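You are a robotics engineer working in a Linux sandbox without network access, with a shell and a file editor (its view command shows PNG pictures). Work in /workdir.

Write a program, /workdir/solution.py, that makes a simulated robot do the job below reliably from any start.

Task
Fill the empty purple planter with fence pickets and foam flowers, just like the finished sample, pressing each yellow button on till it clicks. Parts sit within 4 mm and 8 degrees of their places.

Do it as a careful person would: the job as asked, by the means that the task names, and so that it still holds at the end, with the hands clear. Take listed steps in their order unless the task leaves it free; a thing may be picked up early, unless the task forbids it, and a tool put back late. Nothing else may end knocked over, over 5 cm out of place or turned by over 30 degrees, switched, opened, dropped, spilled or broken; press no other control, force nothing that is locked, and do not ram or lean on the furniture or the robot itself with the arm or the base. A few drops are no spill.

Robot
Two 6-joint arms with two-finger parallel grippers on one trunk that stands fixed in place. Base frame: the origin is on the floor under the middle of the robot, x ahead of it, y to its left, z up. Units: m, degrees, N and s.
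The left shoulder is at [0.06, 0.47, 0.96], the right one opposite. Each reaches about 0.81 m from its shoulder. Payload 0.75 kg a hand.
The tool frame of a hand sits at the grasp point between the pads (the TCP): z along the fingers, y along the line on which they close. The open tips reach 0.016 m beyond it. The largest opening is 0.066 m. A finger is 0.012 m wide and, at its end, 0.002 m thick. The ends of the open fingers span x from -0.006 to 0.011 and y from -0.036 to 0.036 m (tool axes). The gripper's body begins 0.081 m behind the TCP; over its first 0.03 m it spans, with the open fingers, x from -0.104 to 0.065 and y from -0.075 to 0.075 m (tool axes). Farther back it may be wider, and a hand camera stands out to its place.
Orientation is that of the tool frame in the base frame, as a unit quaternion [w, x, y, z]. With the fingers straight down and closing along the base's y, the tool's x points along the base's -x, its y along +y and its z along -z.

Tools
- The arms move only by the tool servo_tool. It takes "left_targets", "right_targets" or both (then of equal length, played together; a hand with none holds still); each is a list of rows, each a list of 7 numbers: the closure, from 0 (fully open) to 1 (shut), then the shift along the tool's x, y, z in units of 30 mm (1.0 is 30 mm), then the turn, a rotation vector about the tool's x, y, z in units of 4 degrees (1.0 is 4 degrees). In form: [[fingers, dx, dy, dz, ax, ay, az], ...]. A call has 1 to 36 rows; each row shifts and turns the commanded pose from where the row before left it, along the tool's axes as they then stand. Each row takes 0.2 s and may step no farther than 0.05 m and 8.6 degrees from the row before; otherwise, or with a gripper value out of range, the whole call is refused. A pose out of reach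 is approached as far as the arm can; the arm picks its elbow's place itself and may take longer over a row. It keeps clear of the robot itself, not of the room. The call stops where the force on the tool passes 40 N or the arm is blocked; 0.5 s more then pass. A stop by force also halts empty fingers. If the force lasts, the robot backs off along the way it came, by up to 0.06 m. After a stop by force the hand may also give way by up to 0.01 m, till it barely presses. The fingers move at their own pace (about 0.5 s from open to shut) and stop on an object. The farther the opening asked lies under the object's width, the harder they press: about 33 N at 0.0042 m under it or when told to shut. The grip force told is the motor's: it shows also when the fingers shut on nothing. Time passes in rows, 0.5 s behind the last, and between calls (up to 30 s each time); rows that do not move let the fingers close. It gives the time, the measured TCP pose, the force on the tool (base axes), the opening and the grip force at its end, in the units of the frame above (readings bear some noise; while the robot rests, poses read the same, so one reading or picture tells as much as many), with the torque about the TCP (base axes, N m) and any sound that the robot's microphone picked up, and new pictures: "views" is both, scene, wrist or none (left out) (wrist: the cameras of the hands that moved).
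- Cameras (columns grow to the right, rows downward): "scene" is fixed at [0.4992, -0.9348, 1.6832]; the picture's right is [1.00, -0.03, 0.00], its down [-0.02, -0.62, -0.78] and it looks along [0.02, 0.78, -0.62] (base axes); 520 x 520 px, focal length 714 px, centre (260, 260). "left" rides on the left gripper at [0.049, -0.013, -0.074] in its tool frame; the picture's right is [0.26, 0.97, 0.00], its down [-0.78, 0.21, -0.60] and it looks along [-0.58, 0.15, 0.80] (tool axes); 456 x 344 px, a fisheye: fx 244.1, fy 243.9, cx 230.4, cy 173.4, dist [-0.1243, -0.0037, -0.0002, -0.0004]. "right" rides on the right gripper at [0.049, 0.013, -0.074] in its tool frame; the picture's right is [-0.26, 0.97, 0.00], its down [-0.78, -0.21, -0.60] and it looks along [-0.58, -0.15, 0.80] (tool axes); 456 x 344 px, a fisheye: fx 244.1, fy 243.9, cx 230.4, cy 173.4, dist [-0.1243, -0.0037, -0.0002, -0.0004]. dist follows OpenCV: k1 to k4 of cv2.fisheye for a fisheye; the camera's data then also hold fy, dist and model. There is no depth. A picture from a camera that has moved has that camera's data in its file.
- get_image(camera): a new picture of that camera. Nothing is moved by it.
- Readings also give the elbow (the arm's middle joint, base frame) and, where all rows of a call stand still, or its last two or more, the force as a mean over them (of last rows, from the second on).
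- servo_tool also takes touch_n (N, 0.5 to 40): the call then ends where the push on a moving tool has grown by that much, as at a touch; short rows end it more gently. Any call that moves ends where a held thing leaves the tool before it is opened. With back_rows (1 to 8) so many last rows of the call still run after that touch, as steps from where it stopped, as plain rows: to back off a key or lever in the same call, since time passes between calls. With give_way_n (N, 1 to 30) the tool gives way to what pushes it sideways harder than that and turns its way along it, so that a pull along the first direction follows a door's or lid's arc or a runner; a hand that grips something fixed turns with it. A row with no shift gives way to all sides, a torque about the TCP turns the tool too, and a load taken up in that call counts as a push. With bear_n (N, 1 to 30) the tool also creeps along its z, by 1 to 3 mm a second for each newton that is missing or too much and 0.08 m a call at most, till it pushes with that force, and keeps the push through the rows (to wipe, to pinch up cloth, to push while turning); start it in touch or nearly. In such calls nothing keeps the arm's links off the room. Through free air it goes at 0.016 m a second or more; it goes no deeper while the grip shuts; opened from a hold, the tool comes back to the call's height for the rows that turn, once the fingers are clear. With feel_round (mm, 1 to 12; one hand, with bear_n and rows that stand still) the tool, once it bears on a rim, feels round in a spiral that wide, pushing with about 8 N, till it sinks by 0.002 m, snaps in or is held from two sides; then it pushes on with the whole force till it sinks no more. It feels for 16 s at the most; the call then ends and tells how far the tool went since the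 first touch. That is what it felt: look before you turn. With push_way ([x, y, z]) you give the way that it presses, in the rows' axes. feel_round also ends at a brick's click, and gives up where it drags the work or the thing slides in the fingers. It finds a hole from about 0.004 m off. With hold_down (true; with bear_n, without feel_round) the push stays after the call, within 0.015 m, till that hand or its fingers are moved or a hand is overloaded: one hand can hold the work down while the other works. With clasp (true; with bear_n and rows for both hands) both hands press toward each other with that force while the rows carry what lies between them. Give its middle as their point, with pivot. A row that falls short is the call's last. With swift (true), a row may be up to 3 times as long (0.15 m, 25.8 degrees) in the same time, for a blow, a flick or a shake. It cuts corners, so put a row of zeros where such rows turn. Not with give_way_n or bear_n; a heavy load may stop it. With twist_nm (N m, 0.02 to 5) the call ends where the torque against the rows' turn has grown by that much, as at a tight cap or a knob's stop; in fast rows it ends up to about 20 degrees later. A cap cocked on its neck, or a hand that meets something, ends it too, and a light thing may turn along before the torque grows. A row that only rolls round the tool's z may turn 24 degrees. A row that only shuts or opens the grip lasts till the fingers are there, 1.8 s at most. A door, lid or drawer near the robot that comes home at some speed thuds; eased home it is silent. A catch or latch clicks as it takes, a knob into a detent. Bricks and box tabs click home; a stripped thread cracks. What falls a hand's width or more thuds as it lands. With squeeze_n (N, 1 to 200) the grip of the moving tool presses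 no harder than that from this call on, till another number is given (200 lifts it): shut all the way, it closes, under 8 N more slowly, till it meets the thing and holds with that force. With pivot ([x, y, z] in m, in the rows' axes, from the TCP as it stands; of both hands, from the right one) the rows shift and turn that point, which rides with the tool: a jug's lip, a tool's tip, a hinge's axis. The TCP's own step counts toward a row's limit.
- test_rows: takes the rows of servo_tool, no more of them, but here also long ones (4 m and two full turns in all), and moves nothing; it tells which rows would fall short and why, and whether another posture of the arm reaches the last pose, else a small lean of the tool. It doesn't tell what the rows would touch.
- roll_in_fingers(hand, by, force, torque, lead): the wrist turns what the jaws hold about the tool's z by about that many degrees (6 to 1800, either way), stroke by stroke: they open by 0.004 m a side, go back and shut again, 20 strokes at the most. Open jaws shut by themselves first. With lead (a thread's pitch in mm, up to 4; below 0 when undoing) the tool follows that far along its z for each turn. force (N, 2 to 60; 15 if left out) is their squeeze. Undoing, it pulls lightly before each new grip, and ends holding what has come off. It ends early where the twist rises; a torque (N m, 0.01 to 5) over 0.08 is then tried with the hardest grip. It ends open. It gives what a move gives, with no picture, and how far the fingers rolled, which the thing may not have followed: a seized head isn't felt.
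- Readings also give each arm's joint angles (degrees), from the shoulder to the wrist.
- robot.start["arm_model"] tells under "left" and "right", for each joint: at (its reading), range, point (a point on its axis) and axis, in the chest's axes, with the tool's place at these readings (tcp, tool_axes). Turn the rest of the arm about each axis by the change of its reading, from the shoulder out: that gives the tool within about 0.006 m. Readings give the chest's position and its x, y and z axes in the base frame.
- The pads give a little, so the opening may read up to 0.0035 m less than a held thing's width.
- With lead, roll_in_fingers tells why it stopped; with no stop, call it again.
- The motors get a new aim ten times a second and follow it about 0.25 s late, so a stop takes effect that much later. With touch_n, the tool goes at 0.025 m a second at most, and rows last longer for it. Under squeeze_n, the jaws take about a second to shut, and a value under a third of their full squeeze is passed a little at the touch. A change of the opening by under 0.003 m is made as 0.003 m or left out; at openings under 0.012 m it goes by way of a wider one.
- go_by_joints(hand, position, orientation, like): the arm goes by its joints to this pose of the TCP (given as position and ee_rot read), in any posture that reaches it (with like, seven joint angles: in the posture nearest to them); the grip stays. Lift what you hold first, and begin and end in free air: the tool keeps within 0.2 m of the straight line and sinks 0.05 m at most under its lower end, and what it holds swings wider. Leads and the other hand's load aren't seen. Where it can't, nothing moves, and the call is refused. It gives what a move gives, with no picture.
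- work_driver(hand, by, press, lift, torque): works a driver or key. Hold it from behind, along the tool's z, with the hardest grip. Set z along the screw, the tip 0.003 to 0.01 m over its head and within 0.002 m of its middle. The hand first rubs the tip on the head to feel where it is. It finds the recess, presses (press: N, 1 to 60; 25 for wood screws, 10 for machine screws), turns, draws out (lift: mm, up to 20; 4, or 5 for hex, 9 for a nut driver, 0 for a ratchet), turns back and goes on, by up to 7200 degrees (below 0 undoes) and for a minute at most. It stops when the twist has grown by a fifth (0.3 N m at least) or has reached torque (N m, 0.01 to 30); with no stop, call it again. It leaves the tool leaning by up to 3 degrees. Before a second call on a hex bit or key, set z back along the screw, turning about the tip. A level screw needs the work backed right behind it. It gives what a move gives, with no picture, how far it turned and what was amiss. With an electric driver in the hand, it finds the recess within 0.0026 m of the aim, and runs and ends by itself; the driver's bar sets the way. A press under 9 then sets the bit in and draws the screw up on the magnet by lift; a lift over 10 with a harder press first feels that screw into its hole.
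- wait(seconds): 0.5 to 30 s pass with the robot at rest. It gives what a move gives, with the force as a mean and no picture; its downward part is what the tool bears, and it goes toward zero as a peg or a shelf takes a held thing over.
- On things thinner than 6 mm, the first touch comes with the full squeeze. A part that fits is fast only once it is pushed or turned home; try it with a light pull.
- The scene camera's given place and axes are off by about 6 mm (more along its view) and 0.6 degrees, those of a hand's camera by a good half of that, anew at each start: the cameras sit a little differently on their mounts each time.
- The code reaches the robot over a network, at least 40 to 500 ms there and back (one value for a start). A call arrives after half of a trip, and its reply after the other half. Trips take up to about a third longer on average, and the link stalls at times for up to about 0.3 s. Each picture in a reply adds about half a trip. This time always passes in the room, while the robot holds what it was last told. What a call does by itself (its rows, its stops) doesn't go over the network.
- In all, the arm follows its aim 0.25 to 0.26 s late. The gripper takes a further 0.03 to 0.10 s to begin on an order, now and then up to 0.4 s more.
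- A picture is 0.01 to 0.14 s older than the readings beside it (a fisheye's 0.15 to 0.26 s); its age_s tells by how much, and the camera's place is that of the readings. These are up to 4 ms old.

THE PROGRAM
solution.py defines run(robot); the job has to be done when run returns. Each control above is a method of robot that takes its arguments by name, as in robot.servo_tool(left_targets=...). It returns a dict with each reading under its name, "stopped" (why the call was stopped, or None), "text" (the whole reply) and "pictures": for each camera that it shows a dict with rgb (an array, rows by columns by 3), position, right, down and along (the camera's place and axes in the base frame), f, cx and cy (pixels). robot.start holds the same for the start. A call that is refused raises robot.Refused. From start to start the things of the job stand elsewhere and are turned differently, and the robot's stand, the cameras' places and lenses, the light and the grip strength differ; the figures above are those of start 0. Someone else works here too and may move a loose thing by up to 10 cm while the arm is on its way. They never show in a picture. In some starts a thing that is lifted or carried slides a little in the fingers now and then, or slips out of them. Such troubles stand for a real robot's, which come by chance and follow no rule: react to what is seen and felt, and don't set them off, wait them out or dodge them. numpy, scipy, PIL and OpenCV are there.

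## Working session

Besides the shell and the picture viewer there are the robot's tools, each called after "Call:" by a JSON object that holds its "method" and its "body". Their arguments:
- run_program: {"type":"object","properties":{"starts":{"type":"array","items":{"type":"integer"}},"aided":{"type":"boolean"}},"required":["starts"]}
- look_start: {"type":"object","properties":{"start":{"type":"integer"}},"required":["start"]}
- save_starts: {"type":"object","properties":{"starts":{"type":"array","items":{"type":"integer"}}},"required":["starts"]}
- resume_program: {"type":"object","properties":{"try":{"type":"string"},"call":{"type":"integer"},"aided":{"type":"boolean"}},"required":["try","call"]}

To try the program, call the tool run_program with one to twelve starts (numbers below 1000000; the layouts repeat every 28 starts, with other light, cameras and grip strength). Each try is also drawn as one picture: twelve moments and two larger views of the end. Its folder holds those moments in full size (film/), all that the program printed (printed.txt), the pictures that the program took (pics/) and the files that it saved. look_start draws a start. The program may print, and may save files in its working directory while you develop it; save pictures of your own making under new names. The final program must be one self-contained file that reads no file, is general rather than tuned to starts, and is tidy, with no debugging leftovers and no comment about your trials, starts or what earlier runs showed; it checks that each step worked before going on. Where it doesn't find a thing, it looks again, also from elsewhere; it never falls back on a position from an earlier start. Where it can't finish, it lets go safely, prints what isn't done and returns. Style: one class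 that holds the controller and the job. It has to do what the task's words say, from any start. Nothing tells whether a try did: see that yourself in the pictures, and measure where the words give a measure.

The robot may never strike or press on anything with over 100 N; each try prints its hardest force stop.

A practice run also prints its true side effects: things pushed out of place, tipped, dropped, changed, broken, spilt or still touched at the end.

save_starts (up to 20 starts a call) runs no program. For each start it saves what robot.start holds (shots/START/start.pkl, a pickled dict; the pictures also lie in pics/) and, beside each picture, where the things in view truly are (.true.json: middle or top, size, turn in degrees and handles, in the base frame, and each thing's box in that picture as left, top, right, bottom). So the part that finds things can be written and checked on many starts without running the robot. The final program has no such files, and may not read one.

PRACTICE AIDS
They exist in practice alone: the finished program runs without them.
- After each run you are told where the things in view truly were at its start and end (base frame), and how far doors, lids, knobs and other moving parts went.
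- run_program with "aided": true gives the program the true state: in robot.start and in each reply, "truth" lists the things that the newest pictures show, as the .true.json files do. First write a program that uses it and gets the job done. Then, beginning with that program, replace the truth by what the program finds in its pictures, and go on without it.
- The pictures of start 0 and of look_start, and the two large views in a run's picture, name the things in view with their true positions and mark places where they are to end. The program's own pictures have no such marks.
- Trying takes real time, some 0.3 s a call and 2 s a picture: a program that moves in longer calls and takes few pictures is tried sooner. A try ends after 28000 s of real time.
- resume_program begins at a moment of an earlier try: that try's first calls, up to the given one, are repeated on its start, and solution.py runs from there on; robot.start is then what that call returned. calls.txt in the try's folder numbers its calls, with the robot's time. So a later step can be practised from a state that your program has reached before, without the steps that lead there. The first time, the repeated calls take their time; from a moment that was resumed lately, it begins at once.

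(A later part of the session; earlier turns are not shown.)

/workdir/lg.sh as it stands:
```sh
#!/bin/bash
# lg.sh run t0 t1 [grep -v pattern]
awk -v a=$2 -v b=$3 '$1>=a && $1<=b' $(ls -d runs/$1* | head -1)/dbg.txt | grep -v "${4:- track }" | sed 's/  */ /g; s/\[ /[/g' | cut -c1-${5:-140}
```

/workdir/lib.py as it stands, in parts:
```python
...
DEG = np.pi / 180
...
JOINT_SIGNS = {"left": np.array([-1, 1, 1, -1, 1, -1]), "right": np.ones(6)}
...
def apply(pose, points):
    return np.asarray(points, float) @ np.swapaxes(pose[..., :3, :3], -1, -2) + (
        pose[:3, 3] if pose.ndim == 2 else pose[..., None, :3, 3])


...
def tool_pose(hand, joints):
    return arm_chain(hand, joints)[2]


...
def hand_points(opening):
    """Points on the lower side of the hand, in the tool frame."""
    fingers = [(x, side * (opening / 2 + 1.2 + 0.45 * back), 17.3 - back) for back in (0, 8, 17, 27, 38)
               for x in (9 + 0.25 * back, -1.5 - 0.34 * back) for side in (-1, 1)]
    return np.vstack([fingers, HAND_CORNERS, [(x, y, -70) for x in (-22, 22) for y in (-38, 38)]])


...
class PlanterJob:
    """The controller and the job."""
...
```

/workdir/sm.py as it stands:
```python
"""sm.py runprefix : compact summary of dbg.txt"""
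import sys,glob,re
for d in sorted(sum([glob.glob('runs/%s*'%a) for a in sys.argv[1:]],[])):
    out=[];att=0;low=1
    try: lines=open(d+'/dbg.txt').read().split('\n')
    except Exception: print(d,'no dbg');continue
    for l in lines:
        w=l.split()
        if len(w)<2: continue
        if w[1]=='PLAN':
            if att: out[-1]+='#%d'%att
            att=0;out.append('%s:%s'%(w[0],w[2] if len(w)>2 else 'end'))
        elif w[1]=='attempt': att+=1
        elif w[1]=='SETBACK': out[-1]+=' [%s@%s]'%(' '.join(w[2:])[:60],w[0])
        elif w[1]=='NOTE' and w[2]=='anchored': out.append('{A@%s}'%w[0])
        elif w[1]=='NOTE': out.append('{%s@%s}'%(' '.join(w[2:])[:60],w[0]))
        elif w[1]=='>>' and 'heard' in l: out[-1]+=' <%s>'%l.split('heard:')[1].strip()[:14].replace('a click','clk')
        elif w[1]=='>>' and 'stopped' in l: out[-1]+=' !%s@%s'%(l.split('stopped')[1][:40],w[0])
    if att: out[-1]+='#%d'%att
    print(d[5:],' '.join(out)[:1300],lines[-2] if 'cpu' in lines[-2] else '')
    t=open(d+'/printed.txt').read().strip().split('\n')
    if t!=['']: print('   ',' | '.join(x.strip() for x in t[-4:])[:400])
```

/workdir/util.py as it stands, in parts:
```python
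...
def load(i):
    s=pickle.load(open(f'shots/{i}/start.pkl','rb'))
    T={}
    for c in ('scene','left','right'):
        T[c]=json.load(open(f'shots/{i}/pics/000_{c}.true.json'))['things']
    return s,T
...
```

```bash
cd /workdir && python3 sm.py 033 | grep -v "Not done" | sed 's/=[0-9]*//g; s/ <snap>//g' | cut -c1-1500
```

```text
033_start218 66:tpi-22:L42/20#3 160:spi+67:R31/20#1 218:tpi+22:R10/20>h-67#2 279:tpi+22:R48/20#1 329:spi-67:R0/20>h-67#1 371:spi-67:L48/20#3 473:mst-55:L36/4#1 524:sst+55:R25/4#1 581:rbl+55:L25/42 {bears [ 3.44 -0.94 5.33] [ 9.6 2.5 25.5]@604} [the fingers don't get to the red blossom@605] 605:pbl-55:L0/42 {bears [ 0.39 -0.17 5.81] [-1.3 2.9 19.6]@619} [the fingers don't get to the pink blossom@620] 620:pbl-55:L10/42 {bears [0.2 0.17 5.39] [-3.7 3.2 22.4]@632} [the fingers don't get to the pink blossom@633] 633:pbl-55:L18/42 {bears [-1.52 -0.61 5.04] [-7.2 4.1 19.1]@646} [the fingers don't get to the pink blossom@647] 647:pbl-55:L25/42 {bears [ 0.08 -0.77 4.69] [-8.6 5.5 27.5]@660} [the fingers don't get to the pink blossom@662] 662:pbl-55:L31/42 {bears [ 0.19 -1.66 4.23] [-12.3 16.1 22.2]@675} [the fingers don't get to the pink blossom@676] 676:pbl-55:L0/42 {bears [1.35 0.34 5.29] [-9.5 16. 24.2]@692} [the fingers don't get to the pink blossom@694] 694:pbl-55:L10/42 {bears [-0.39 0.2 5.05] [-3.8 3.3 22.1]@707} [the fingers don't get to the pink blossom@708] 708:pbl-55:L36/42 {bears [ 0.79 -1.32 3.76] [-12.1 22.9 19.4]@723} [the fingers don't get to the pink blossom@724] 724:tst+0:R42/8#2 812:obl+0:L36/42 {bears [1.6 0.13 3.51] [ 4.2 9. 937 cpu 74.57
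033_start232 68:sst+55:R18/4#1 121:mst-55:L48/8#1 189:spi-67:R42/20>p+67#3 277:spi-67:L18/20#4 385:tpi-22:R42/20>p+67#1 440:tpi-22:L18/20#1 501:tst+0:R42/8#5 608:rbl+55:L10/42 [the red blossom is not where it should be@626] 644:tpi+22:R42/20>p+67#1 712:tpi+22:L18/20#1 767:rbl+55:L0/42#1 820:spi+67:R42/20#1 887:pbl-55:L18/42#1 941:bbu-55:L0/17#1 991:obl+0:L0/42#1 1035:bbu+0:L0/17#1 1080:bbu+55:R25/17#1 1133:end 1156 cpu 96.85
033_start233 71:sst+55:L31/4#1 160:rbl+55:L0/42#1 214:tst+0:R48/8#1 291:mst-55:R36/4#1 349:spi+67:R56/20>p-67#1 416:spi+67:L0/20#2 505:tpi+22:R48/20>p-67#1 574:tpi+22:L0/20#1 636:tpi-22:R48/20>p-67#1 702:tpi-22:L0/20#2 795:spi-67:R48/20#1 865:bbu+55:L0/17#1 926:pbl-55:L0/42#1 979:obl+0:L0/42#1 1030:bbu+0:L10/17#1 1079:bbu-55:R36/17#1 1136:end 1159 cpu 84.28
033_start236 69:mst-55:L36/4#1 139:tst+0:R42/8#2 228:spi-67:R48/20>p+67#2 298:spi-67:L18/20#1 360:tpi-22:R36/20>p+67#3 447:tpi-22:L18/20#1 518:tpi+22:R36/20>p+67#1 584:tpi+22:L18/20#1 651:spi+67:R42/20#1 713:sst+55:R25/4#1 767:rbl+55:L42/42#1 829:pbl-55:L10/42#1 875:bbu+55:L0/17#1 924:bbu-55:L0/17#1 970:obl+0:L31/42#1 1015:bbu+0:L25/17#1 1061:end 1076 cpu 77.89
033_start237 65:spi-67:R48/20>p-22#1 127:spi-67:L31/20#1 181:spi+67:R48/20#1 242:tpi-22:R36/20#1 289:tpi+22:R18/20#1 343:sst+55:R0/4#1 384:rbl+55:R18/42#1 427:bbu+55:R10/17#1 466:mst-55:R25/4#1 516:pbl-55:L31/42#1 575:bbu-55:R36/17#1 624:tst+0:R18/4#1 676:obl+0:R25/42#1 718:bbu+0:L25/17#1 766:end 789 cpu 63.54
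033_start238 63:tpi+22:L42/20#1 141:spi+67:R25/20>h-67#1 189:sst+55:L31/4#1 248:spi-67:L56/20#1 305:tpi-22:R25/20>h-67#2 366:tpi-22:L56/20#2 458:rbl+55:L10/42#1 496:tst+0:R18/4>h-55#1 554:tst+0:L42/8#2 630:spi+67:R25/20>h-67#2 686:spi+67:L48/20#1 741:mst-55:L48/8#1 795:pbl-55:L10/42#1 836:bbu-55:L0/17#1 881:bbu+55:L18/17 [the button doesn't go on@1094]#8 1120:obl+0:L0/42#1 1160:bbu+0:L36/17#1 1212:end 1227 cpu 99.37
```

```bash
cd /workdir && cat src/50_skills.py
```

```text
    # ------------------------------------------------------------ finding a part closely

    def part_prior(self, view, part):
        """The covariance of a part's pose as seen in a view, and poses to start a search from."""
        pose = self.pose_of(part)
        origin, axes = pose[:3, 3], pose[:3, :3]
        if part.carrier in HANDS:  # it may have slid or swung between the pads
            tool = self.tool(part.carrier)
            pad = apply(tool, self.arms[part.carrier].grasp.pad)
            prior = spread((1.5, 0.35, 1.5), 0.1 if part.kind == "button" else (1.2, 4, 2), tool[:3, :3], origin - pad)
            if part.kind in STICKS:  # mostly along itself
                along = np.c_[np.cross(tool[:3, 1], axes[:, 2]), tool[:3, 1], axes[:, 2]]
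                prior = spread((0.6 if self.arms[part.carrier].sighted else 1.2, 0.6, 1.8), (2.5, 4, 2.5), along, origin - pad)
            shifts = grid(6, 1, 6, step=1) @ tool[:3, :3].T
            if part.kind == "button":  # it is too small to tell its distance by its size
                ray = unit(origin - view.pose[:3, 3])
                shifts = shifts[abs(shifts @ ray) < 0.5]
                prior[:3, :3] = np.linalg.inv(np.linalg.inv(prior[:3, :3]) + 15 * np.outer(ray, ray))
            swings = np.r_[-60:-20:4, -20:20:2, 20:61:4] if part.kind in STICKS else np.zeros(1)
            starts = turned(pose, swings[:, None] * DEG * tool[:3, 1], pad)
            if part.kind in STICKS and not self.arms[part.carrier].sighted:  # nor need it be quite square to them
                side = np.cross(axes[:, 2], tool[:3, 1])
                starts = [*starts, *(turned(start, lean * DEG * side, pad) for start in starts[16:25] for lean in (-2, 2))]
            return prior, starts, shifts
        if part.carrier is None and is_propped(part.kind, pose):
            middle = apply(pose, PARTS[part.kind][0] / 2 * UP)
            return spread((5, 5, 2), 3, lever=origin - middle), [pose], grid(9, 9, 0, step=1.5)
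        if part.carrier is None:
            yaws = np.arange(-30, 30, 10) if part.kind in BLOSSOMS else np.arange(-12, 13, 4) if part.kind in STICKS else [0]
            middle = apply(pose, PARTS[part.kind][0] / 2 * UP)
            return (spread((8, 8, 1.2), (0.7, 0.7, 12), lever=origin - middle),
                    turned(pose, np.array(yaws)[:, None] * DEG * UP, middle), grid(21, 21, 0, step=1.5))
        rack = self.rack_of(part)
        jacobian = self.sensitivity(view, rack)[1]
        lever = np.block([[np.eye(3), np.cross(np.eye(3), origin - self.pose_of(rack)[:3, 3]).T], [0 * axes, np.eye(3)]])
        doubt = lever @ jacobian @ self.cov @ jacobian.T @ lever.T
        if not part.sunk:  # on a stem
            return spread((1.5, 1.5, 1.2), (3, 3, 10)) + doubt, [pose], grid(6, 6, 0, step=1)
        mouth = apply(pose, 0.7 * part.sunk * UP)
        leans = grid(12, 0, 0, step=1.5) if part.kind in PICKETS else grid(6, 6, 0, step=2)
        starts = turned(pose, leans * DEG @ axes.T, mouth)
        return spread((0.5, 0.5, 0.5), (2.5, 2.5, 2), lever=origin - mouth) + doubt, starts, grid(2, 2, 0, step=1)

    def locate(self, view, part):
        """Refines a part's pose from a view. Returns how well it is seen: 0 if not, None if the view can't tell."""
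        self.place_camera(view)
        prior, starts, shifts = self.part_prior(view, part)
        expected, screens = self.pose_of(part), self.screens(view, part)
        fits = [fit_edges(view, part.kind, expected, prior, screens, part.sunk, (4, 3, 2, 2))]
        if part.carrier in HANDS:  # most likely it hasn't moved in the fingers
            tightness = 150 if self.arms[part.carrier].sighted else 7
            fits.insert(0, fit_edges(view, part.kind, expected, prior / tightness, screens, part.sunk, (3, 2, 2)))
        found = max((best_shift(view, part.kind, start, shifts, screens, part.sunk) for start in starts),
                    key=lambda found: found.score - 0.002 * np.linalg.norm(found.pose[:3, 3] - expected[:3, 3]))
        fits.append(fit_edges(view, part.kind, found.pose, prior, screens, part.sunk, (4, 3, 2, 2), expected))
        most = max(fit.count for fit in fits)
        squareness = view.tool[:3, 1] * (part.carrier in HANDS) / (5 * DEG)  # the pads keep a part square to them
        merits = [fit.share * fit.count / (most + 1) + 0.3 * fit.foot - (fit.pose[:3, 2] @ squareness) ** 2 for fit in fits]
        least = 0.35 if part.carrier in HANDS else 0.42 if part.kind == "button" else 0.5 if is_upright(expected) else 0.58
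        fit = next((fit for fit, merit in zip(fits, merits) if merit > max(merits) - 0.1 and fit.share >= least), None)
        if fit and part.carrier in HANDS and part.kind in STICKS and not part.sunk:
            slip = np.linalg.norm(fit.pose[:3, 3] - expected[:3, 3]) > (1 if self.arms[part.carrier].sighted else 5)
            fit = None if slip and fit.foot < 0.5 and fit.share < 0.75 else fit  # too little to go by
        self.log[-1].setdefault("fits", []).append(fit or fits[0])  #DBG
        self.say("  locate", len(self.log) - 1, part.kind, "held" if part.carrier in HANDS else "", *["%s%.2f/%d/%.1f" % ("*" * (f is fit), f.share, f.count, f.foot) for f in fits], twist_between(self.pose_of(part), (fit or fits[0]).pose) * np.r_[1, 1, 1, [1 / DEG] * 3])  #DBG
        if fit is None or fit.count < 8:
            return None if fits[0].count < 8 else 0
        self.set_pose(part, fit.pose, part.carrier)
        if part.carrier in HANDS:
            self.arms[part.carrier].sighted |= fit.foot > 0.5 or part.kind not in STICKS
        return fit.count * (fit.share - 0.3)

    def lose(self, part):
        """Gives up the belief in where a part is, and in what rides on it. Returns the setback."""
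        self.say("LOST", part.kind)  #DBG
        for rider in [other for other in self.parts if other.carrier is part]:
            self.lose(rider)
        part.last_seen = self.pose_of(part)[:3, 3]
        if part.carrier in HANDS:
            self.arms[part.carrier].held = None
        for goal in self.goals:
            if goal.part is part:
                goal.part = None
        part.carrier, part.x, part.pose, part.sunk = None, None, None, 0
        return Setback("the %s is not where it should be" % part.kind)

    def check_hold(self, hand, view=None):
        """Makes sure that a hand still holds its part, and finds how it holds it."""
        arm = self.arms[hand]
        if arm.held is None:
            return
        if arm.held.kind in BLOSSOMS:
            arm.held.sunk = int(np.clip(BLOSSOM_WIDTH - arm.opening, 0, 12))
        seen = self.locate(view or self.picture(hand), arm.held)
        if arm.opening < 1.5 and (not seen or arm.grasp.width > 5):
            raise self.lose(arm.held)

    def is_there(self, hand, part):
        """Whether a part is where it is believed to be, as seen from up to three sides."""
        return any(self.locate(self.look_at(hand, self.pose_of(part)[:3, 3], turn, self.rack_of(part)), part)
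                   for turn in (0, 45, -45))

    def rack_of(self, thing):
        while thing is not None and thing not in HANDS and getattr(thing, "kind", None) not in RACKS:
            thing = thing.carrier
        return thing

    def observe(self, hand, spot, held=True):
        """A picture that shows the rack under a spot, the held part and how they lie to each other."""
        rack, play = self.rack_of(spot), self.PLAY[hand]
        self.cov[play, play] += np.diag(0.5 * self.PLAY_SPREAD ** 2)
        if rack is not None:
            self.loosen(rack, 0.15, 0.08)
        view = self.picture(hand, rack)
        if held:
            self.check_hold(hand, view)
        if rack is not None and view.tracked[rack.name] is False:
            self.say("NOTE rack not tracked")  #DBG
        return view

    def sight_rack(self, hand, spot, pose):
        """Goes to the tool pose that a function gives and makes sure of the rack under a spot."""
        rack = self.rack_of(spot)
        for _ in range(3):
            aim = pose()
            self.travel(hand, aim)
            view = self.observe(hand, spot)
            if rack is not None and not view.tracked[rack.name]:
                self.find_rack(hand, rack)
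            if np.linalg.norm(twist_between(aim, pose())[:2]) < 25:
                return view
        raise Setback("the %s keeps moving" % rack.name)

    def lookout(self, hand, goal, point):
        """A pose at the safe height over a tool pose, drawn back till the camera sees a point."""
        pose = self.ascent(hand, goal)[-1]
        x, _, z = apply(invert(pose), point) - self.arms[hand].mount[:3, 3]
        level = np.linalg.norm(pose[:2, 0])
        back = np.clip((x + 0.12 * z) / max(level - 0.12 * abs(pose[2, 0]), 0.4), 0, 120)
        return shifted(pose, back * unit(pose[:3, 0] * (1, 1, 0)))

    # ------------------------------------------------------------ picking up

    def pick(self, move):
        part, hand, arm = move.part, move.hand, self.arms[move.hand]
        part.pose = part.pose @ move.spin
        planned = self.pose_of(part)
        touch = apply(move.grasp.pose, move.grasp.pad)

        def aim():
            return within_reach(hand, self.pose_of(part) @ move.grasp.pose, apply(self.pose_of(part), touch))

        def sight(view):
            found = self.locate(view, part)
            moved = twist_between(planned, self.pose_of(part))
            if np.linalg.norm(moved[:2]) > 14 or abs(moved[5]) > 12 * DEG:
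                raise Setback("the %s has moved" % part.kind, False)
            return found

        self.grip(hand, move.grasp.opening)
        seen = sight(self.sight_rack(hand, part, lambda: self.lookout(hand, aim(), apply(self.pose_of(part), touch))))
        rise = bulk_of(part.kind, self.pose_of(part))[:, 2].max() + 20 - self.lowest_point(hand, aim())[2]
        if seen != 0 or part.sunk:
            self.travel(hand, shifted(aim(), rise * UP))
            closer = sight(self.observe(hand, part))
            seen = seen if closer is None else closer
        if not seen and not part.sunk:  # in a rack the fingers will tell
            self.ghosts.append((part.kind, apply(planned, PARTS[part.kind][0] / 2 * UP)[:2]))
            raise self.lose(part)
        self.require(self.glide(hand, shifted(aim(), rise * UP)))
        self.settle(hand, move.grasp.pad, apply(self.pose_of(part), touch) + rise * UP, 1.2, 3)
        self.require(self.glide(hand, shifted(aim(), 3 * UP), step=8, still=1))
        sight(self.observe(hand, part))
        miss = self.settle(hand, move.grasp.pad, apply(self.pose_of(part), touch), 0.9, 8, slack=1)
        self.say("  at grasp", miss)  #DBG
        if miss > 4:
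            raise Setback("the fingers don't get to the %s" % part.kind)
        self.grip(hand, 0, squeeze_n=6 if part.kind in BLOSSOMS else 200)
        self.say("  opening", arm.opening)  #DBG
        self.take(hand, part, move.grasp)

    def take(self, hand, part, grasp):
        """Books a part as held, centred between the pads, and lifts it clear."""
        arm, pose, depth = self.arms[hand], self.pose_of(part), part.sunk
        touch = apply(grasp.pose, grasp.pad)
        between = apply(invert(self.tool(hand)) @ pose, touch) * (1, 0, 1)
        arm.held, arm.grasp, arm.sighted = part, grasp, False
        part.carrier, part.x, part.sunk = hand, None, 0
        part.pose = frame(grasp.pose[:3, :3].T, between - grasp.pose[:3, :3].T @ touch)
        if depth:  # straight along the hole
            self.glide(hand, shifted(self.tool(hand), (depth + 4) * unit(pose[:3, 2] + UP)), step=4)
        self.glide(hand, shifted(self.tool(hand), 26 * UP), step=8, still=1)
        self.check_hold(hand)

    # ------------------------------------------------------------ putting down

    def holding_pose(self, hand, spot, spin):
        """The tool pose that brings the held part to a spot, if need be with a slight lean."""
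        pose = self.spot_pose(spot) @ spin
        return within_reach(hand, pose @ invert(self.arms[hand].held.pose), pose[:3, 3])

    def best_spins(self, hand, spots):
        """For each spot the cost and the turn of the held part that suits the arm best."""
        arm, obstacles = self.arms[hand], self.obstacles()
        option = Record(**{**vars(arm.grasp), "pose": invert(arm.held.pose)})
        present = np.array([not hasattr(thing, "below") for thing in obstacles.things])
        for spot in spots:
            rating = self.rate_spot(arm.held.kind, spot, obstacles, [option], False, spare_reach=-4)
            costs = self.spot_costs(rating, present, least_gap=-2.8)[HANDS.index(hand), 0]
            self.say("  spin", np.argmin(costs), costs.min())  #DBG
            yield costs.min(), spins_of(arm.held.kind)[np.argmin(costs)]

    def probe(self, hand, point, mouth, depth, firm, leeway=0.3):
        """Steps a point of the tool down through a mouth till it is at that depth, stalls or clicks.

        Just above the mouth it goes on only within the leeway of its way; only below it does it push firmly.
        Returns how deep the point has come."""
        arm, arc, clicks = self.arms[hand], self.arc(hand, point), self.clicks
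        give = np.sum((mouth - SHOULDERS[hand])[:2] ** 2) / SHOULDER_STIFFNESS  # mm per newton
        force, patience, middle = 0.0, 10, arm.middle
        for _ in range(45):
            here = apply(self.tool(hand), point)
            height, stalled = here[2] - mouth[2], force * give > 1.5
            if height < -depth or self.clicks > clicks:
                break
            if max(force, arm.force[2] - 4) > firm if height < -1.2 else force * max(give, 0.8) > 5 + max(height, 0):
                break
            off = np.linalg.norm(self.metric(hand, point, 0) @ (here - mouth))
            if patience and not stalled and 0.9 < height < 4.5 and off > leeway:
                patience, step = patience - 1, 0
                reply = self.inch(hand, point, mouth + max(height, 2.5) * arc, 0.2)
            else:
                step = max(2, 3.5 * give) if stalled and height < -1.2 else 2 if height > -5 else 3
                beside = (arc - UP) * (max(height, 0) - step if stalled else max(height - step, -0.5))
                reply = self.inch(hand, point, mouth + (height - step) * UP + beside, 0.45)
            gained = here[2] - apply(self.tool(hand), point)[2]
            if step:
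                force = max(step - gained, 0) / give + force * (gained < min(step / 2, 1.2))
            middle = arm.middle if force < 1 and height > 0 else middle
            self.say("   probe", apply(self.tool(hand), point) - mouth, "off %.2f step %.1f force %.1f" % (np.linalg.norm(self.metric(hand, point, 0) @ (apply(self.tool(hand), point) - mouth)), step, force), arm.force)  #DBG
            if reply["stopped"]:
                break
        arm.middle = middle
        return mouth[2] - apply(self.tool(hand), point)[2]

    def holds_still(self, hand, view, sunk):
        """Whether the held stick, with its foot in a hole, has neither slid nor swung between the pads."""
        arm, part = self.arms[hand], self.arms[hand].held
        before, part.sunk = part.pose, sunk
        self.check_hold(hand, view)
        change, part.sunk = invert(before) @ part.pose, 0
        pad = apply(invert(before), arm.grasp.pad)
        self.say("   still", (apply(change, pad) - pad)[2], np.arccos(min(change[2, 2], 1)) / DEG)  #DBG
        if (apply(change, pad) - pad)[2] > 3 or change[2, 2] < np.cos(12 * DEG):
            return False
        part.pose = before
        return True

    def seat(self, hand, spot, spin):
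        """Sets the held stick into a hole or slot, feeling for it where sight isn't enough."""
        arm = self.arms[hand]
        part, camera = arm.held, arm.mount[:3, 3]
        farther = 0.0  # how much farther from the camera the foot is than it seems; a touch tells

        def mouth():
            return apply(self.spot_pose(spot), spot.sunk * UP)

        def foot():
            return part.pose[:3, 3] + farther * unit(part.pose[:3, 3] - camera)

        def over(height):
            return shifted(self.holding_pose(hand, spot, spin), (spot.sunk + height) * UP)

        self.travel(hand, over(24))
        self.observe(hand, spot)
        for attempt in range(24):
            if attempt % 7 == 6:  # a fresh look, against another background
                self.travel(hand, self.lookout(hand, over(24), mouth()))
                arm.sighted, farther = False, farther / 2
                self.observe(hand, spot)
            self.approach(hand, over(20))
            self.observe(hand, spot)
            ahead = unit(self.tool(hand)[:3, 0] * (1, 1, 0))
            offset = np.sqrt(max(attempt - 2, 0)) * (0.4 * np.cos(2.4 * attempt) * ahead + 0.22 * np.sin(2.4 * attempt) * np.cross(UP, ahead))
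            miss = self.settle(hand, foot(), mouth() + offset + 6 * self.arc(hand, foot()), 0.9, 4)
            self.observe(hand, spot, held=False)
            self.say("  attempt", attempt, miss, farther, offset)  #DBG
            if miss > 4:
                continue
            firm = min(11 + attempt / 4, 15)  # a harder push slides it between the pads
            entered = self.probe(hand, foot(), mouth() + offset, 7, firm) > 7 and arm.force[2] < firm + 1
            view = self.observe(hand, spot, held=False)
            entered = entered and self.holds_still(hand, view, 7)
            off = apply(self.tool(hand), foot()) - mouth()
            self.say("   contact", entered, off, off @ ahead, off @ np.cross(UP, ahead))  #DBG
            if entered and np.linalg.norm(off[:2]) < 7:
                if self.probe(hand, foot(), mouth() + 0.5 * off * (1, 1, 0), spot.sunk - 5, 19) > 10:
                    return
            elif not entered:  # a stall lower than expected may also be a jam in the hole
                sight = self.tool(hand)[:3, :3] @ unit(foot() - camera)
                farther = np.clip(farther - np.clip(0.8 * off[2], -1.5 if attempt < 2 else -0.7, 2.5) / sight[2], -5, 5)
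            rise = mouth()[2] + 6 - self.pose_of(part)[2, 3]
            self.glide(hand, shifted(self.tool(hand), rise * UP), step=4, learn=False)
        raise Setback("the %s doesn't go in" % part.kind)

    def let_go(self, hand, spot):
        """Opens the hand, books its part as being at a spot, and rises clear of it."""
        arm, part = self.arms[hand], self.arms[hand].held
        spins = self.spot_pose(spot) @ spins_of(part.kind)
        nearest = spins[np.argmax(np.einsum("nij,ij->n", spins[:, :3, :3], self.pose_of(part)[:3, :3]))]
        self.relax(hand)
        arm.held = None
        self.grip(hand, arm.grasp.opening)
        self.book(part, spot, nearest)
        self.rise_from(hand, part)

    def book(self, part, spot, pose):
        """Notes that a part is at a spot; on a flower it rides with the stem."""
        part.x, part.sunk = spot.x, spot.sunk
        self.set_pose(part, pose, self.stem_under(spot) or spot.carrier)
        if hasattr(spot, "below"):
            spot.part = part

    @staticmethod
    def stem_under(spot):
        below = getattr(spot, "below", None)
        return below and (below.below or below).part

    def rise_from(self, hand, part):
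        tool = self.tool(hand)
        rise = bulk_of(part.kind, self.pose_of(part))[:, 2].max() + 22 - self.lowest_point(hand, tool)[2]
        self.glide(hand, shifted(tool, rise * UP), step=7, still=1)

    def locate_pin(self, view, stem, blossom):
        """Refines how a stem leans from the pin in its blossom's eye."""
        if not self.locate(view, blossom):
            return False
        crown = self.pose_of(blossom)
        eye = frame(self.pose_of(stem)[:3, :3], apply(crown, PARTS[blossom.kind][0] * UP))
        fit = fit_edges(view, "pin", eye, spread((0.8, 0.8, 0.2), 0.5), self.screens(view, stem, blossom), reaches=(3, 2, 2))
        self.log[-1].setdefault("fits", []).append(fit)  #DBG
        self.say("  pin", fit.share, fit.count, fit.pose[:3, 3] - eye[:3, 3], eye[:3, 3] - apply(self.pose_of(stem), (PARTS[stem.kind][0] - 7) * UP))  #DBG
        pin, pose = (fit.pose if fit.share > 0.4 else eye)[:3, 3], self.pose_of(stem)
        mouth = apply(pose, 0.5 * stem.sunk * UP)
        self.set_pose(stem, turned(pose, np.cross(pose[:3, 2], unit(pin - mouth)), mouth), stem.carrier)
        self.set_pose(blossom, crown, stem)
        return fit.count > 0

    def thread(self, hand, goal, spin):
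        """Lowers the held blossom onto its stem's pin, or presses the held button on till it clicks."""
        part, stem, clicks = self.arms[hand].held, self.stem_under(goal), self.clicks

        def tip():
            return apply(self.pose_of(stem), PARTS[stem.kind][0] * UP)

        def over(height):
            tool = self.holding_pose(hand, goal, spin)
            return shifted(tool, tip() + height * UP - apply(tool, part.pose[:3, 3]))

        for attempt, offset in enumerate([(0, 0), (0, 0), (1.4, 0), (-1.4, 0), (0, 1.2), (0, -1.2), (2.4, 0), (-2.4, 0)]):
            for pose in self.pin_lookouts(hand, over, tip()):
                self.travel(hand, pose)
                view = self.observe(hand, goal)
                if self.locate_pin(view, stem, goal.below.part) if part.kind == "button" else self.locate(view, stem):
                    break
            else:
                if not self.is_there(hand, goal.below.part):
                    raise self.lose(goal.below.part)
            self.travel(hand, over(11))
            self.observe(hand, goal)
            base, shift = part.pose[:3, 3], self.tool(hand)[:3, :2] * [[1], [1], [0]] @ offset
            miss = self.settle(hand, base, tip() + shift + 6 * self.arc(hand, base), 0.9, 4)
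            self.observe(hand, goal)
            self.say("  attempt", attempt, miss)  #DBG
            if miss > 4:
                continue
            depth = self.probe(hand, base, tip() + shift, 4, 12, leeway=0.4)
            self.say("   contact", self.pose_of(part)[:3, 3] - tip())  #DBG
            if depth > 2.5:  # on the pin: the rest of the way sets the stem upright
                upright = self.spot_pose(goal)[:3, 3] * (1, 1, 0) + tip() * UP
                if part.kind in BLOSSOMS and self.probe(hand, base, upright, PIN - 3, 10) > 7:
                    return
                if part.kind == "button":
                    if self.clicks == clicks:
                        self.probe(hand, base, upright, 9.5 + attempt / 2, 32)
                    if self.clicks > clicks:
                        self.relax(hand)
                        self.observe(hand, goal)
                        seat = self.spot_pose(goal)[:3, 3] * (1, 1, 0) + self.pose_of(part)[:3, 3] * UP
                        miss = self.settle(hand, part.pose[:3, 3], seat, 1.0, 4, slack=0.5)
                        self.say("  upright", miss)  #DBG
                        return
            self.glide(hand, shifted(self.tool(hand), (depth + 8) * UP), step=4, still=1, learn=False)
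        raise Setback("the %s doesn't go on" % part.kind)

    def pin_lookouts(self, hand, over, tip):
        """Tool poses from which the camera sees a pin past the held part."""
        part, camera = self.arms[hand].held, self.arms[hand].mount[:3, 3]
        if part.kind == "button":
            yield over(22)
        start = self.ascent(hand, over(30))[-1]
        level = unit(start[:3, 0] * (1, 1, 0))
        for height, back in product((0, 20, 45), (0, -15, -30, 30, 50, 70)):
            pose = shifted(start, back * level + height * UP)
            view = Record(pose=pose @ self.arms[hand].mount)
            outline, = silhouettes(view, [apply(pose @ part.pose, np.vstack(pieces_of(part.kind)))])
            x, _, z = apply(invert(pose), tip - 20 * UP) - camera
            if (x < 0.03 * z and np.isfinite(posture_cost(joints_for(hand, pose)))
                    and not covered(view, outline, tip - np.outer((0, PIN), UP), 0.035).any()):
                yield pose

    def place(self, hand, spot):
        """Puts the held part at a spot and checks that it stays there."""
        part = self.arms[hand].held

        def spin():
            (cost, turn), = self.best_spins(hand, [spot])
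            if not np.isfinite(cost):
                raise Setback("the hand has no room", False)
            return turn

        self.sight_rack(hand, spot, lambda: self.lookout(hand, self.holding_pose(hand, spot, spin()),
                                                         apply(self.spot_pose(spot), spot.sunk * UP)))
        (self.lay_down if spot.carrier is None else self.seat if spot.sunk else self.thread)(hand, spot, spin())
        self.let_go(hand, spot)
        if not self.locate(self.observe(hand, spot), part) and not (part.kind == "button" and spot.carrier):
            if not self.is_there(hand, part):
                raise self.lose(part)

    def lay_down(self, hand, spot, spin):
        self.travel(hand, shifted(self.holding_pose(hand, spot, spin), 12 * UP))
        self.observe(hand, spot)
        self.glide(hand, shifted(self.holding_pose(hand, spot, spin), 1.5 * UP), step=4, still=1)

    def stow(self, hand):
        """Puts a part that can't go to its goal wherever there is room for it."""
        kind = self.arms[hand].held.kind
        spots = [spot for spot in self.relay_spots(kind) if self.is_free(spot)]
        costs = [cost + 12 * (spot.carrier is None) for spot, (cost, _) in zip(spots, self.best_spins(hand, spots))]
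        for index in np.argsort(costs)[:3]:
            try:
                return self.place(hand, spots[index])
            except Setback:
                if self.arms[hand].held is None:
                    return
        self.set_free(hand)

    def set_free(self, hand):
        """Lowers whatever a hand holds onto a free patch of the table and lets go of it there."""
        arm, options = self.arms[hand], []
        middle = apply(arm.held.pose, PARTS[arm.held.kind][0] / 2 * UP)
        for patch, tilt in product(self.free_patches(70) or self.free_patches(10), (-25, 0, 20, 35)):
            point = np.r_[patch, TABLE + 2]
            pose = frame(tool_rotation(np.arctan2(*(point - SHOULDERS[hand])[1::-1]), tilt * DEG))
            pose = shifted(pose, point - self.lowest_point(hand, pose))
            options.append((posture_cost(joints_for(hand, pose)) + apply(pose, middle)[2] / 4, pose))
        self.travel(hand, min(options, key=lambda option: option[0])[1])
        self.grip(hand, arm.grasp.opening)
        self.lose(arm.held)
```

```bash
cd /workdir && ./lg.sh 033_start218 575 640 "" 200 | head -90
```

```text
575 probe [-0.13 -0.24 -15.36] off 3.88 step 3.0 force 0.2 [7.9 8.8 5.4]
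575 probe [0.27 0.27 -17.38] off 5.09 step 3.0 force 0.7 [5. 6.3 5.4]
576 probe [-0.3 -0.28 -21.23] off 5.50 step 3.0 force 0.0 [5.8 6. 5.3]
581 locate 481 short stem *0.89/38/0.0 0.89/38/0.0 [0.25 0.19 0.05 0.65 -0.48 0.03]
581 PLAN rbl+55:L25/42=12 pbl-55:L0/42=10 tst+0:R42/8=16 obl+0:L36/42=13 bbu+0:L0/17=10 bbu-55:L0/17=10 bbu+55:R18/17=30
596 locate 485 red blossom 0.21/53/0.0 *0.96/53/0.0 [10.63 -4.88 -1.96 0.67 -0.51 2.27]
600 locate 487 red blossom 0.37/120/0.0 *0.88/115/0.0 [-4.76 -6.33 -2.4 -0.53 -0.58 0.1 ]
603 locate 491 red blossom *0.88/129/0.0 0.88/129/0.0 [-0.13 -0.45 -0.08 -0.5 -0.13 0.18]
604 NOTE bears [3.44 -0.94 5.33] [9.6 2.5 25.5]
605 at grasp 6.41
605 SETBACK the fingers don't get to the red blossom
605 PLAN pbl-55:L0/42=10 tst+0:R42/8=15 obl+0:L36/42=13 bbu+0:L0/17=10 bbu-55:L0/17=10
612 locate 496 pink blossom 0.60/58/0.0 *1.00/58/0.0 [9.04 -3.35 -0.44 -0.07 0.07 -1.57]
616 locate 498 pink blossom *0.95/125/0.0 0.95/125/0.0 [-0.15 -0.28 -1.65 -0.27 0.01 0.25]
618 locate 501 pink blossom *0.90/143/0.0 0.90/143/0.0 [0. -0.51 -0.97 -0.05 -0.08 0.11]
619 NOTE bears [0.39 -0.17 5.81] [-1.3 2.9 19.6]
620 at grasp 5.82
620 SETBACK the fingers don't get to the pink blossom
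620 PLAN pbl-55:L10/42=10 bbu-55:L0/17=10 tst+0:R42/8=15 obl+0:L36/42=13 bbu+0:L0/17=10
625 locate 506 pink blossom *0.98/57/0.0 0.98/57/0.0 [-0.24 0.44 0.96 -0.2 -0.12 -0.04]
628 locate 508 pink blossom *0.90/123/0.0 0.90/123/0.0 [-0.21 -1.5 -1.1 0.17 0.09 -0.05]
631 locate 511 pink blossom *0.90/138/0.0 0.90/138/0.0 [0.03 0.03 -0.16 0.15 -0.06 -0.03]
632 NOTE bears [0.2 0.17 5.39] [-3.7 3.2 22.4]
633 at grasp 5.39
633 SETBACK the fingers don't get to the pink blossom
633 PLAN pbl-55:L18/42=11 bbu-55:L0/17=10 tst+0:R42/8=15 obl+0:L36/42=13 bbu+0:L0/17=10
639 locate 516 pink blossom *1.00/55/0.0 1.00/55/0.0 [-0.98 3.4 1.07 0.11 -0.22 0.12]
```

```bash
cd /workdir && cat src/10_class.py
```

```text
class Setback(Exception):
    """A step didn't work; the job goes on from what is seen then."""


class PlanterJob:
    """The controller and the job."""

    # Where the estimated quantities sit in the state vector.
    OFFSETS = {"left": slice(0, 6), "right": slice(6, 12)}
    PLAY = {"left": slice(12, 18), "right": slice(18, 24)}
    MOUNT = {"left": slice(24, 30), "right": slice(30, 36), "scene": slice(36, 42)}
    PLACE = {"planter": slice(42, 45), "holder": slice(45, 48), "sample": slice(48, 51)}
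    PLAY_SPREAD = np.array([0.04, 0.06, 0.06, 0.12, 0.12, 0.12]) * DEG

    def __init__(self, robot):
        self.robot = robot
        self.state = np.zeros(51)
        self.cov = np.diag(np.r_[np.full(12, 2 * DEG), self.PLAY_SPREAD, self.PLAY_SPREAD,
                                 [4.0] * 3, [0.35 * DEG] * 3, [4.0] * 3, [0.35 * DEG] * 3,
                                 [8.0] * 3, [0.7 * DEG] * 3, [60, 60, 1] * 3] ** 2)
        self.racks, self.arms, self.parts, self.goals, self.ghosts = {}, {}, [], [], []
        self.gains = {camera: np.ones(3, np.float32) for camera in self.MOUNT}
        self.area, self.clicks = None, 0
        self.log = []  #DBG
        self.clock = 0  #DBG
        for hand in HANDS:
            pose = self.read_pose(robot.start, hand)
            mount = invert(pose) @ self.given_pose(robot.start["pictures"][hand])
            self.arms[hand] = Record(joints=None, command=pose, mount=mount, closure=0.0, held=None, grasp=None, sighted=False,
                                     bias=np.zeros(6), middle=np.zeros(6), sense=np.zeros(6), parked=False, adrift=False)
        self.absorb_readings(robot.start)

    def say(self, *words):  #DBG
        with open("dbg.txt", "a") as out:  #DBG
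            print("%.0f" % self.clock, *[np.round(w, 2) if isinstance(w, (np.ndarray, float)) else w for w in words], file=out)  #DBG

    # ------------------------------------------------------------ readings

    @staticmethod
    def read_pose(reply, hand):
        rotation = Rotation.from_quat(np.roll(reply[hand + "_ee_rot"], -1)).as_matrix()
        return frame(rotation, np.array(reply[hand + "_position"]) * 1000)

    @staticmethod
    def given_pose(picture):
        left, _, right = np.linalg.svd(np.array([picture["right"], picture["down"], picture["along"]], float).T)
        return frame(left @ right, np.array(picture["position"]) * 1000)

    def absorb_readings(self, reply):
        """Takes over a reply's readings; the play of a joint that has moved is unknown again."""
        self.clock = reply["t"]  #DBG
        for hand, arm in self.arms.items():
            joints = np.delete(reply[hand + "_joint angles"], 2) * DEG * JOINT_SIGNS[hand]
            pose = tool_pose(hand, joints)
            weights = np.r_[[10.0] * 3, [1e3] * 3]
            system = np.vstack([arm_jacobian(hand, joints, pose[:3, 3]) * weights[:, None], np.eye(6) * 2e3])
            misfit = np.r_[twist_between(pose, self.read_pose(reply, hand)) * weights, np.zeros(6)]
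            joints = joints + np.linalg.lstsq(system, misfit, rcond=None)[0]
            if arm.joints is not None:
                play, kept = self.PLAY[hand], np.exp(-abs(joints - arm.joints) / (3 * DEG))
                self.state[play] *= kept
                self.cov[play] *= kept[:, None]
                self.cov[:, play] *= kept
                self.cov[play, play] += np.diag((1 - kept ** 2) * self.PLAY_SPREAD ** 2)
            arm.joints, arm.opening = joints, reply[hand + "_opening"] * 1000
            arm.force = np.array(reply.get(hand + "_mean force", reply[hand + "_force"]))

    def joint_errors(self, hand):
        return self.state[self.OFFSETS[hand]] + self.state[self.PLAY[hand]]

    def true_joints(self, hand):
        return self.arms[hand].joints + self.joint_errors(hand)

    def tool(self, hand):
        return tool_pose(hand, self.true_joints(hand))

    def pose_of(self, thing):
        """A rack's or part's pose in the base frame; a part rides with its hand, rack or stem."""
        if thing.kind in RACKS:
            x, y, yaw = self.state[thing.place]
            return flat_pose(x, y, TABLE + RACKS[thing.kind].size[2], yaw)
        return self.carrier_pose(thing.carrier) @ thing.pose

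    def carrier_pose(self, carrier):
        return np.eye(4) if carrier is None else self.tool(carrier) if carrier in HANDS else self.pose_of(carrier)

    def set_pose(self, part, pose, carrier):
        part.carrier, part.pose = carrier, invert(self.carrier_pose(carrier)) @ pose

    # ------------------------------------------------------------ calibration

    def make_view(self, camera, picture):
        view = Record(camera=camera, rgb=picture["rgb"] * self.gains[camera], maps={}, tracked={},
                      gains=self.gains[camera], given=self.given_pose(picture),
                      focal=np.array([picture["f"], picture.get("fy", picture["f"])]),
                      centre=np.array([picture["cx"], picture["cy"]]),
                      dist=picture["dist"] if picture.get("model") == "fisheye" else None)
        if camera in HANDS:
            view.joints, view.opening = self.arms[camera].joints, self.arms[camera].opening
        self.place_camera(view)
        return view

    def place_camera(self, view):
        correction = self.state[self.MOUNT[view.camera]]
        if view.camera in HANDS:
            view.tool = tool_pose(view.camera, view.joints + self.joint_errors(view.camera))
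            view.pose = view.tool @ nudged(self.arms[view.camera].mount, correction)
            view.fingers = silhouettes(view, [apply(view.tool, piece) for piece in finger_pieces(view.opening)])
        else:
            view.tool, view.pose, view.fingers = np.eye(4), nudged(view.given, correction), []

    def balance(self, view):
        """Takes the colour cast out of a camera's pictures, judging by the planter's top."""
        pixels = project(view, apply(self.pose_of(self.racks["planter"]), grid(80, 28, 0, step=4)))
        colours = sample(view.rgb, pixels)
        colours = colours[in_picture(view, pixels) & (likeness(colours, "lavender") > 0.5) & (colours.max(1) < 250)]
        if len(colours) > 60:
            change = np.median(colours[:, 0] / colours[:, 2] / PLANTER_WARMTH) ** np.float32([-0.4, 0, 0.4])
            view.gains = self.gains[view.camera] = view.gains * change
            view.rgb, view.maps = view.rgb * change, {}

    def sensitivity(self, view, rack):
        """A rack's pose (or with None the fingers') and how it seems to move with the state."""
        pose = view.tool if rack is None else self.pose_of(rack)
        axes, lever = view.tool[:3, :3], pose[:3, 3] - view.pose[:3, 3]
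        jacobian = np.zeros((6, len(self.state)))
        jacobian[:, self.MOUNT[view.camera]] = -np.block([[axes, np.cross(axes.T, lever).T], [0 * axes, axes]])
        if rack is not None:
            jacobian[:, rack.place] = np.eye(6)[:, [0, 1, 5]]
            if view.camera in HANDS:
                joints = view.joints + self.joint_errors(view.camera)
                moves = -arm_jacobian(view.camera, joints, pose[:3, 3])
                jacobian[:, self.OFFSETS[view.camera]] = jacobian[:, self.PLAY[view.camera]] = moves
        return pose, jacobian

    def learn(self, view, rack, fit, prior):
        """An iterated Kalman update by a fitted pose; False if that contradicts what is known."""
        seen, axes, before = invert(view.pose) @ fit.pose, view.pose[:3, :3], self.state.copy()
        noise = np.linalg.inv(fit.information + np.linalg.inv(prior) / 4) + spread(0.15, 0.08)
        distance = np.linalg.norm(seen[:3, 3])
        noise[:3, :3] += np.outer(axes @ seen[:3, 3], axes @ seen[:3, 3]) * (0.0015 + 6e-6 * distance) ** 2
        for _ in range(4):
            pose, jacobian = self.sensitivity(view, rack)
            surprise = twist_between(pose, view.pose @ seen) + jacobian @ (self.state - before)
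            inverse = np.linalg.inv(jacobian @ self.cov @ jacobian.T + noise)
            gain = self.cov @ jacobian.T @ inverse
            self.state = before + gain @ surprise
            self.place_camera(view)
        fit.chi, fit.surprise = surprise @ inverse @ surprise, surprise  #DBG
        if surprise @ inverse @ surprise > 45:
            self.state = before
            self.place_camera(view)
            return False
        self.cov -= gain @ jacobian @ self.cov
        self.cov = (self.cov + self.cov.T) / 2
        return True

    def loosen(self, rack, shift, turn):
        """Allows for a rack having moved by about that many millimetres and degrees."""
        self.cov[rack.place, rack.place] += np.diag([shift, shift, turn * DEG]) ** 2

    def expectation(self, view, rack):
        """A rack's expected pose and a generous covariance for fitting it."""
        pose, jacobian = self.sensitivity(view, rack)
        return pose, 4 * jacobian @ self.cov @ jacobian.T + spread(2, 1)

    def calibrate_mount(self, view):
        """Finds where a hand's camera truly sits from the fingers in its picture."""
        pose, prior = self.expectation(view, None)
        start = best_shift(view, "fingers", pose, grid(9, 9, 9, step=1) @ pose[:3, :3].T).pose
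        fit = fit_edges(view, "fingers", start, prior, expected=pose)
        return fit.share > 0.6 and self.learn(view, None, fit, prior)

    def screens(self, view, *left_out, racks=False):
        """The outlines of the things that may hide something else in a view."""
        things = [part for part in self.parts if part.pose is not None] + racks * list(self.racks.values())
        pieces = []
        for thing in things:
            if not any(thing is other for other in left_out):
                pose = self.pose_of(thing)
                pieces += [apply(pose, piece) for piece in pieces_of(thing.kind, getattr(thing, "sunk", 0))]
        pieces = [piece for piece in pieces if in_picture(view, project(view, piece), -30).any()]
        return silhouettes(view, pieces) + view.fingers

    def track(self, view, rack):
        """Refines the calibration and a rack's place; None if the view shows too little of the rack."""
        pose, prior = self.expectation(view, rack)
        corners = apply(pose, pieces_of(rack.kind)[0])
        ray = pose[:3, 3] - view.pose[:3, 3]
        if in_picture(view, project(view, corners)).mean() < 0.2 or -unit(ray)[2] < 0.38:
            return None
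        if np.trace(prior[:3, :3]) > 22 ** 2:
            return False
        fit = fit_edges(view, rack.kind, pose, prior, self.screens(view), reaches=(7, 4, 3, 2))
        self.last_fit = fit  #DBG
        if fit.count < 40:
            return None
        if fit.share < (0.7 if self.goals or rack.name == "planter" else 0.58):  # unknown things hide edges
            return False
        if self.learn(view, rack, fit, prior):
            return True
        self.loosen(rack, 4, 2)
        return self.learn(view, rack, fit, prior)

    def rack_candidates(self, view, rack, near=None):
        """Fits a rack to each likely patch of its colour that is no other rack, the best fit first."""
        kind, prior = rack.kind, spread((20, 20, 20 if view.camera in HANDS else 8), (3, 3, 15))
        screens = self.screens(view, rack, *[part for part in self.parts if part.carrier not in HANDS], racks=True)
        fits = []
        for x, y, yaw, _ in islice(sightings([view], [screens], kind, 0.25), 4):
            if near is not None and np.linalg.norm(near[:2] - (x, y)) > 170:
                continue
            flips = []
            for flip in (0, np.pi):
                tries = [best_shift(view, kind, flat_pose(x, y, TABLE + RACKS[kind].size[2], turn),
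                                    grid(28, 20, 0, step=4) @ about(2, turn).T, screens)
                         for turn in yaw + flip + np.arange(-12, 13, 4) * DEG]
                start = max(tries, key=lambda found: found.score).pose
                flips.append(fit_edges(view, kind, start, prior, screens, reaches=(7, 5, 3, 2, 2)))
            fits.append(max(flips, key=lambda fit: fit.share))
            fits[-1].prior = prior
        for other in self.racks.values():
            if other is not rack:
                fits = [fit for fit in fits if gaps_to_rack(apply(fit.pose, grid(75, 25, 0, step=25) - 20 * UP),
                                                            other.kind, self.pose_of(other)).min() > 0]
        return sorted((fit for fit in fits if fit.count >= 50), key=lambda fit: -fit.share)

    def adopt(self, view, rack, fit):
        """Takes a fit for a rack, wherever that was believed to be."""
        state, cov = self.state.copy(), self.cov.copy()
        self.state[rack.place] = *fit.pose[:2, 3], yaw_of(fit.pose)
        self.cov[rack.place] = self.cov[:, rack.place] = 0
        self.loosen(rack, 60, 30)
        if self.learn(view, rack, fit, fit.prior):
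            return True
        self.state, self.cov = state, cov
        self.place_camera(view)
        return False

    def refind(self, view, rack):
        """Looks for a rack around the place where it was expected."""
        pose = self.pose_of(rack)
        fits = [fit for fit in self.rack_candidates(view, rack, pose[:3, 3])
                if np.linalg.norm(fit.pose[:2, 3] - pose[:2, 3]) < 150 and fit.pose[:2, 0] @ pose[:2, 0] > 0.3]
        for fit in fits[:1]:
            if fit.share > 0.85 and self.learn(view, rack, fit, fit.prior):
                return True
            state = self.state.copy()
            self.state[rack.place] = *fit.pose[:2, 3], yaw_of(fit.pose)
            screens = self.screens(view)
            self.state = state
            again = fit_edges(view, rack.kind, fit.pose, fit.prior, screens, reaches=(3, 2, 2))
            again.prior = fit.prior
            self.say("  refind", fit.share, again.share, again.count, again.pose[:3, 3] - pose[:3, 3])  #DBG
            if again.share > 0.75 and again.count >= 40:
                return self.learn(view, rack, again, fit.prior) or self.adopt(view, rack, again)
        return False
```

```bash
cd /workdir && python3 show.py 033_start218 0 2000 i=496,498,501,506,508,511 c=3 o=2 && cat show.py | head -60
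```

```text
6
"""show.py run t0 t1 [c=cols s=scale o=overlay cam=lrs n=count crop=x0,y0,x1,y1 i=log indices f=1 (fits)]"""
from dev import *
run=sorted(glob.glob('runs/%s*'%sys.argv[1]))[0];t0,t1=float(sys.argv[2]),float(sys.argv[3])
opt=dict(a.split('=') for a in sys.argv[4:])
L=pickle.load(open(run+'/log.pkl','rb'));ims=[];lab=[]
for n,o in enumerate(L):
    if 'view_pose' not in o or not t0<=o['t']<=t1: continue
    if 'i' in opt and str(n) not in opt['i'].split(','): continue
    c=o['camera']
    if c[0] not in opt.get('cam','lrs'): continue
    p=o['pictures'][c]
    v=Record(camera=c,rgb=p['rgb'].astype(np.float32),focal=np.array([p['f'],p.get('fy',p['f'])]),centre=np.array([p['cx'],p['cy']]),dist=p.get('dist') if c!='scene' else None,pose=o['view_pose'])
    its=[]
    if opt.get('o','1')=='1': its=list(o['parts'])+list(o['racks'])
    if opt.get('o','1')=='2': its=list(o['fits'])
    crop=[float(x) for x in opt['crop'].split(',')] if 'crop' in opt else None
    ims.append(draw(v,its,int(opt.get('s',1)),crop=crop));lab.append('%d t%.0f'%(n,o['t']))
k=int(opt.get('every',1));ims=ims[::k][:int(opt.get('n',12))];lab=lab[::k]
util.montage(ims,int(opt.get('c',4)),'v/a.png',labels=lab);print(len(ims))
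```

View /workdir/v/a.png

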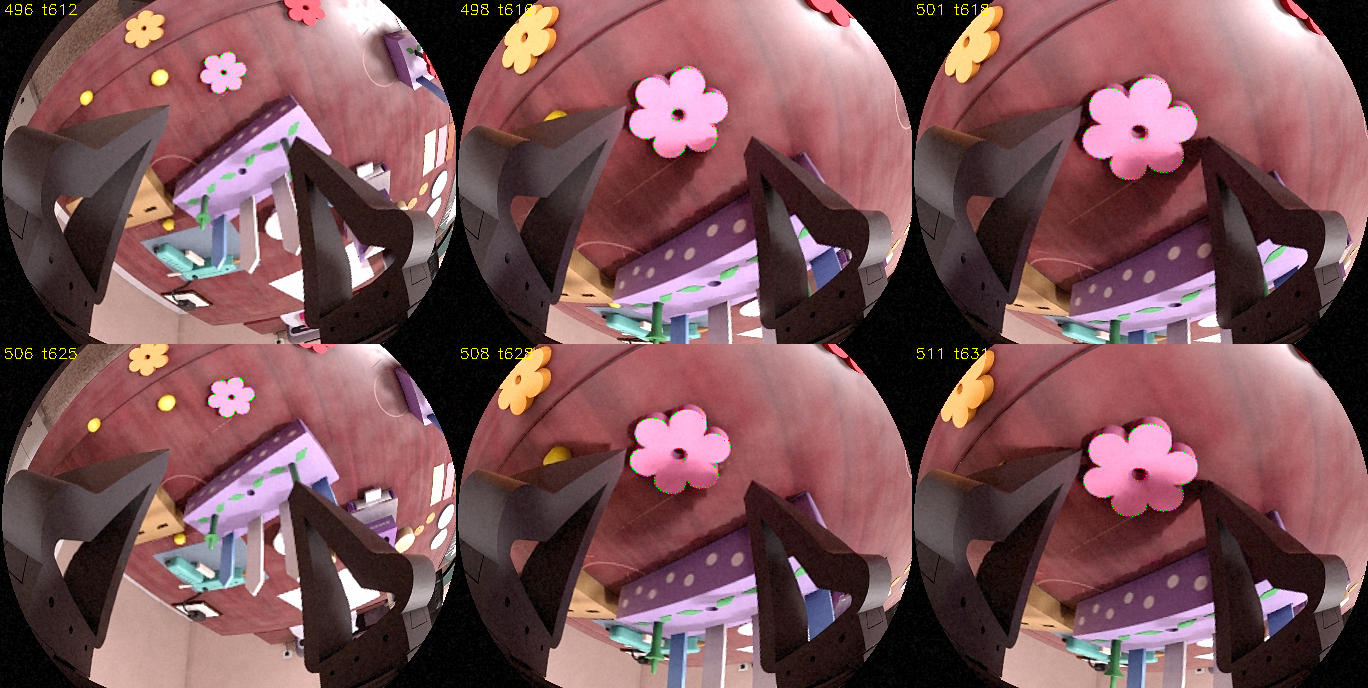

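```bash
cd /workdir && cat > /tmp/q.py <<'E'
from dev import *
L=pickle.load(open('runs/033_start218/log.pkl','rb'))
def show(a,b):
  for n in range(a,b):
    o=L[n]
    if 'view_pose' in o: print(n,'view',o['camera'],[ (k,np.round(p[:3,3],1)) for k,p,*_ in o['parts'] if 'pink' in k]); continue
    h=o['hand']; j=np.delete(o[h+'_joint angles'],2)*DEG*JOINT_SIGNS[h]; st=o['state']
    e=st[PlanterJob.OFFSETS[h]]+st[PlanterJob.PLAY[h]]
    T=tool_pose(h,j+e); low=apply(T,hand_points(o[h+'_opening']*1000))[:,2].min()
    print(n,'t%.1f'%o['t'],np.round(T[:3,3],1),'low %.1f'%low,'cmd-meas',np.round(o['command'][:3,3]-np.array(o[h+'_position'])*1000,1),o[h+'_force'],o.get(h+'_mean force'))
  print(np.round(st[24:30]*np.r_[1,1,1,[1/DEG]*3],2),np.round(st[:6]/DEG,2))
show(496,505)
show(508,515)
for n,o in enumerate(L):
    if 'state' in o and n%40==0: print(n,np.round(o['state'][24:30]*np.r_[1,1,1,[1/DEG]*3],2),np.round(o['state'][:6]/DEG,2))
E
PYTHONPATH=. python3 /tmp/q.py
```

```text
Traceback (most recent call last):
  File "/tmp/q.py", line 1, in <module>
    from dev import *
  File "/workdir/dev.py", line 2, in <module>
    import numpy as np,cv2,util
ModuleNotFoundError: No module named 'cv2'
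```

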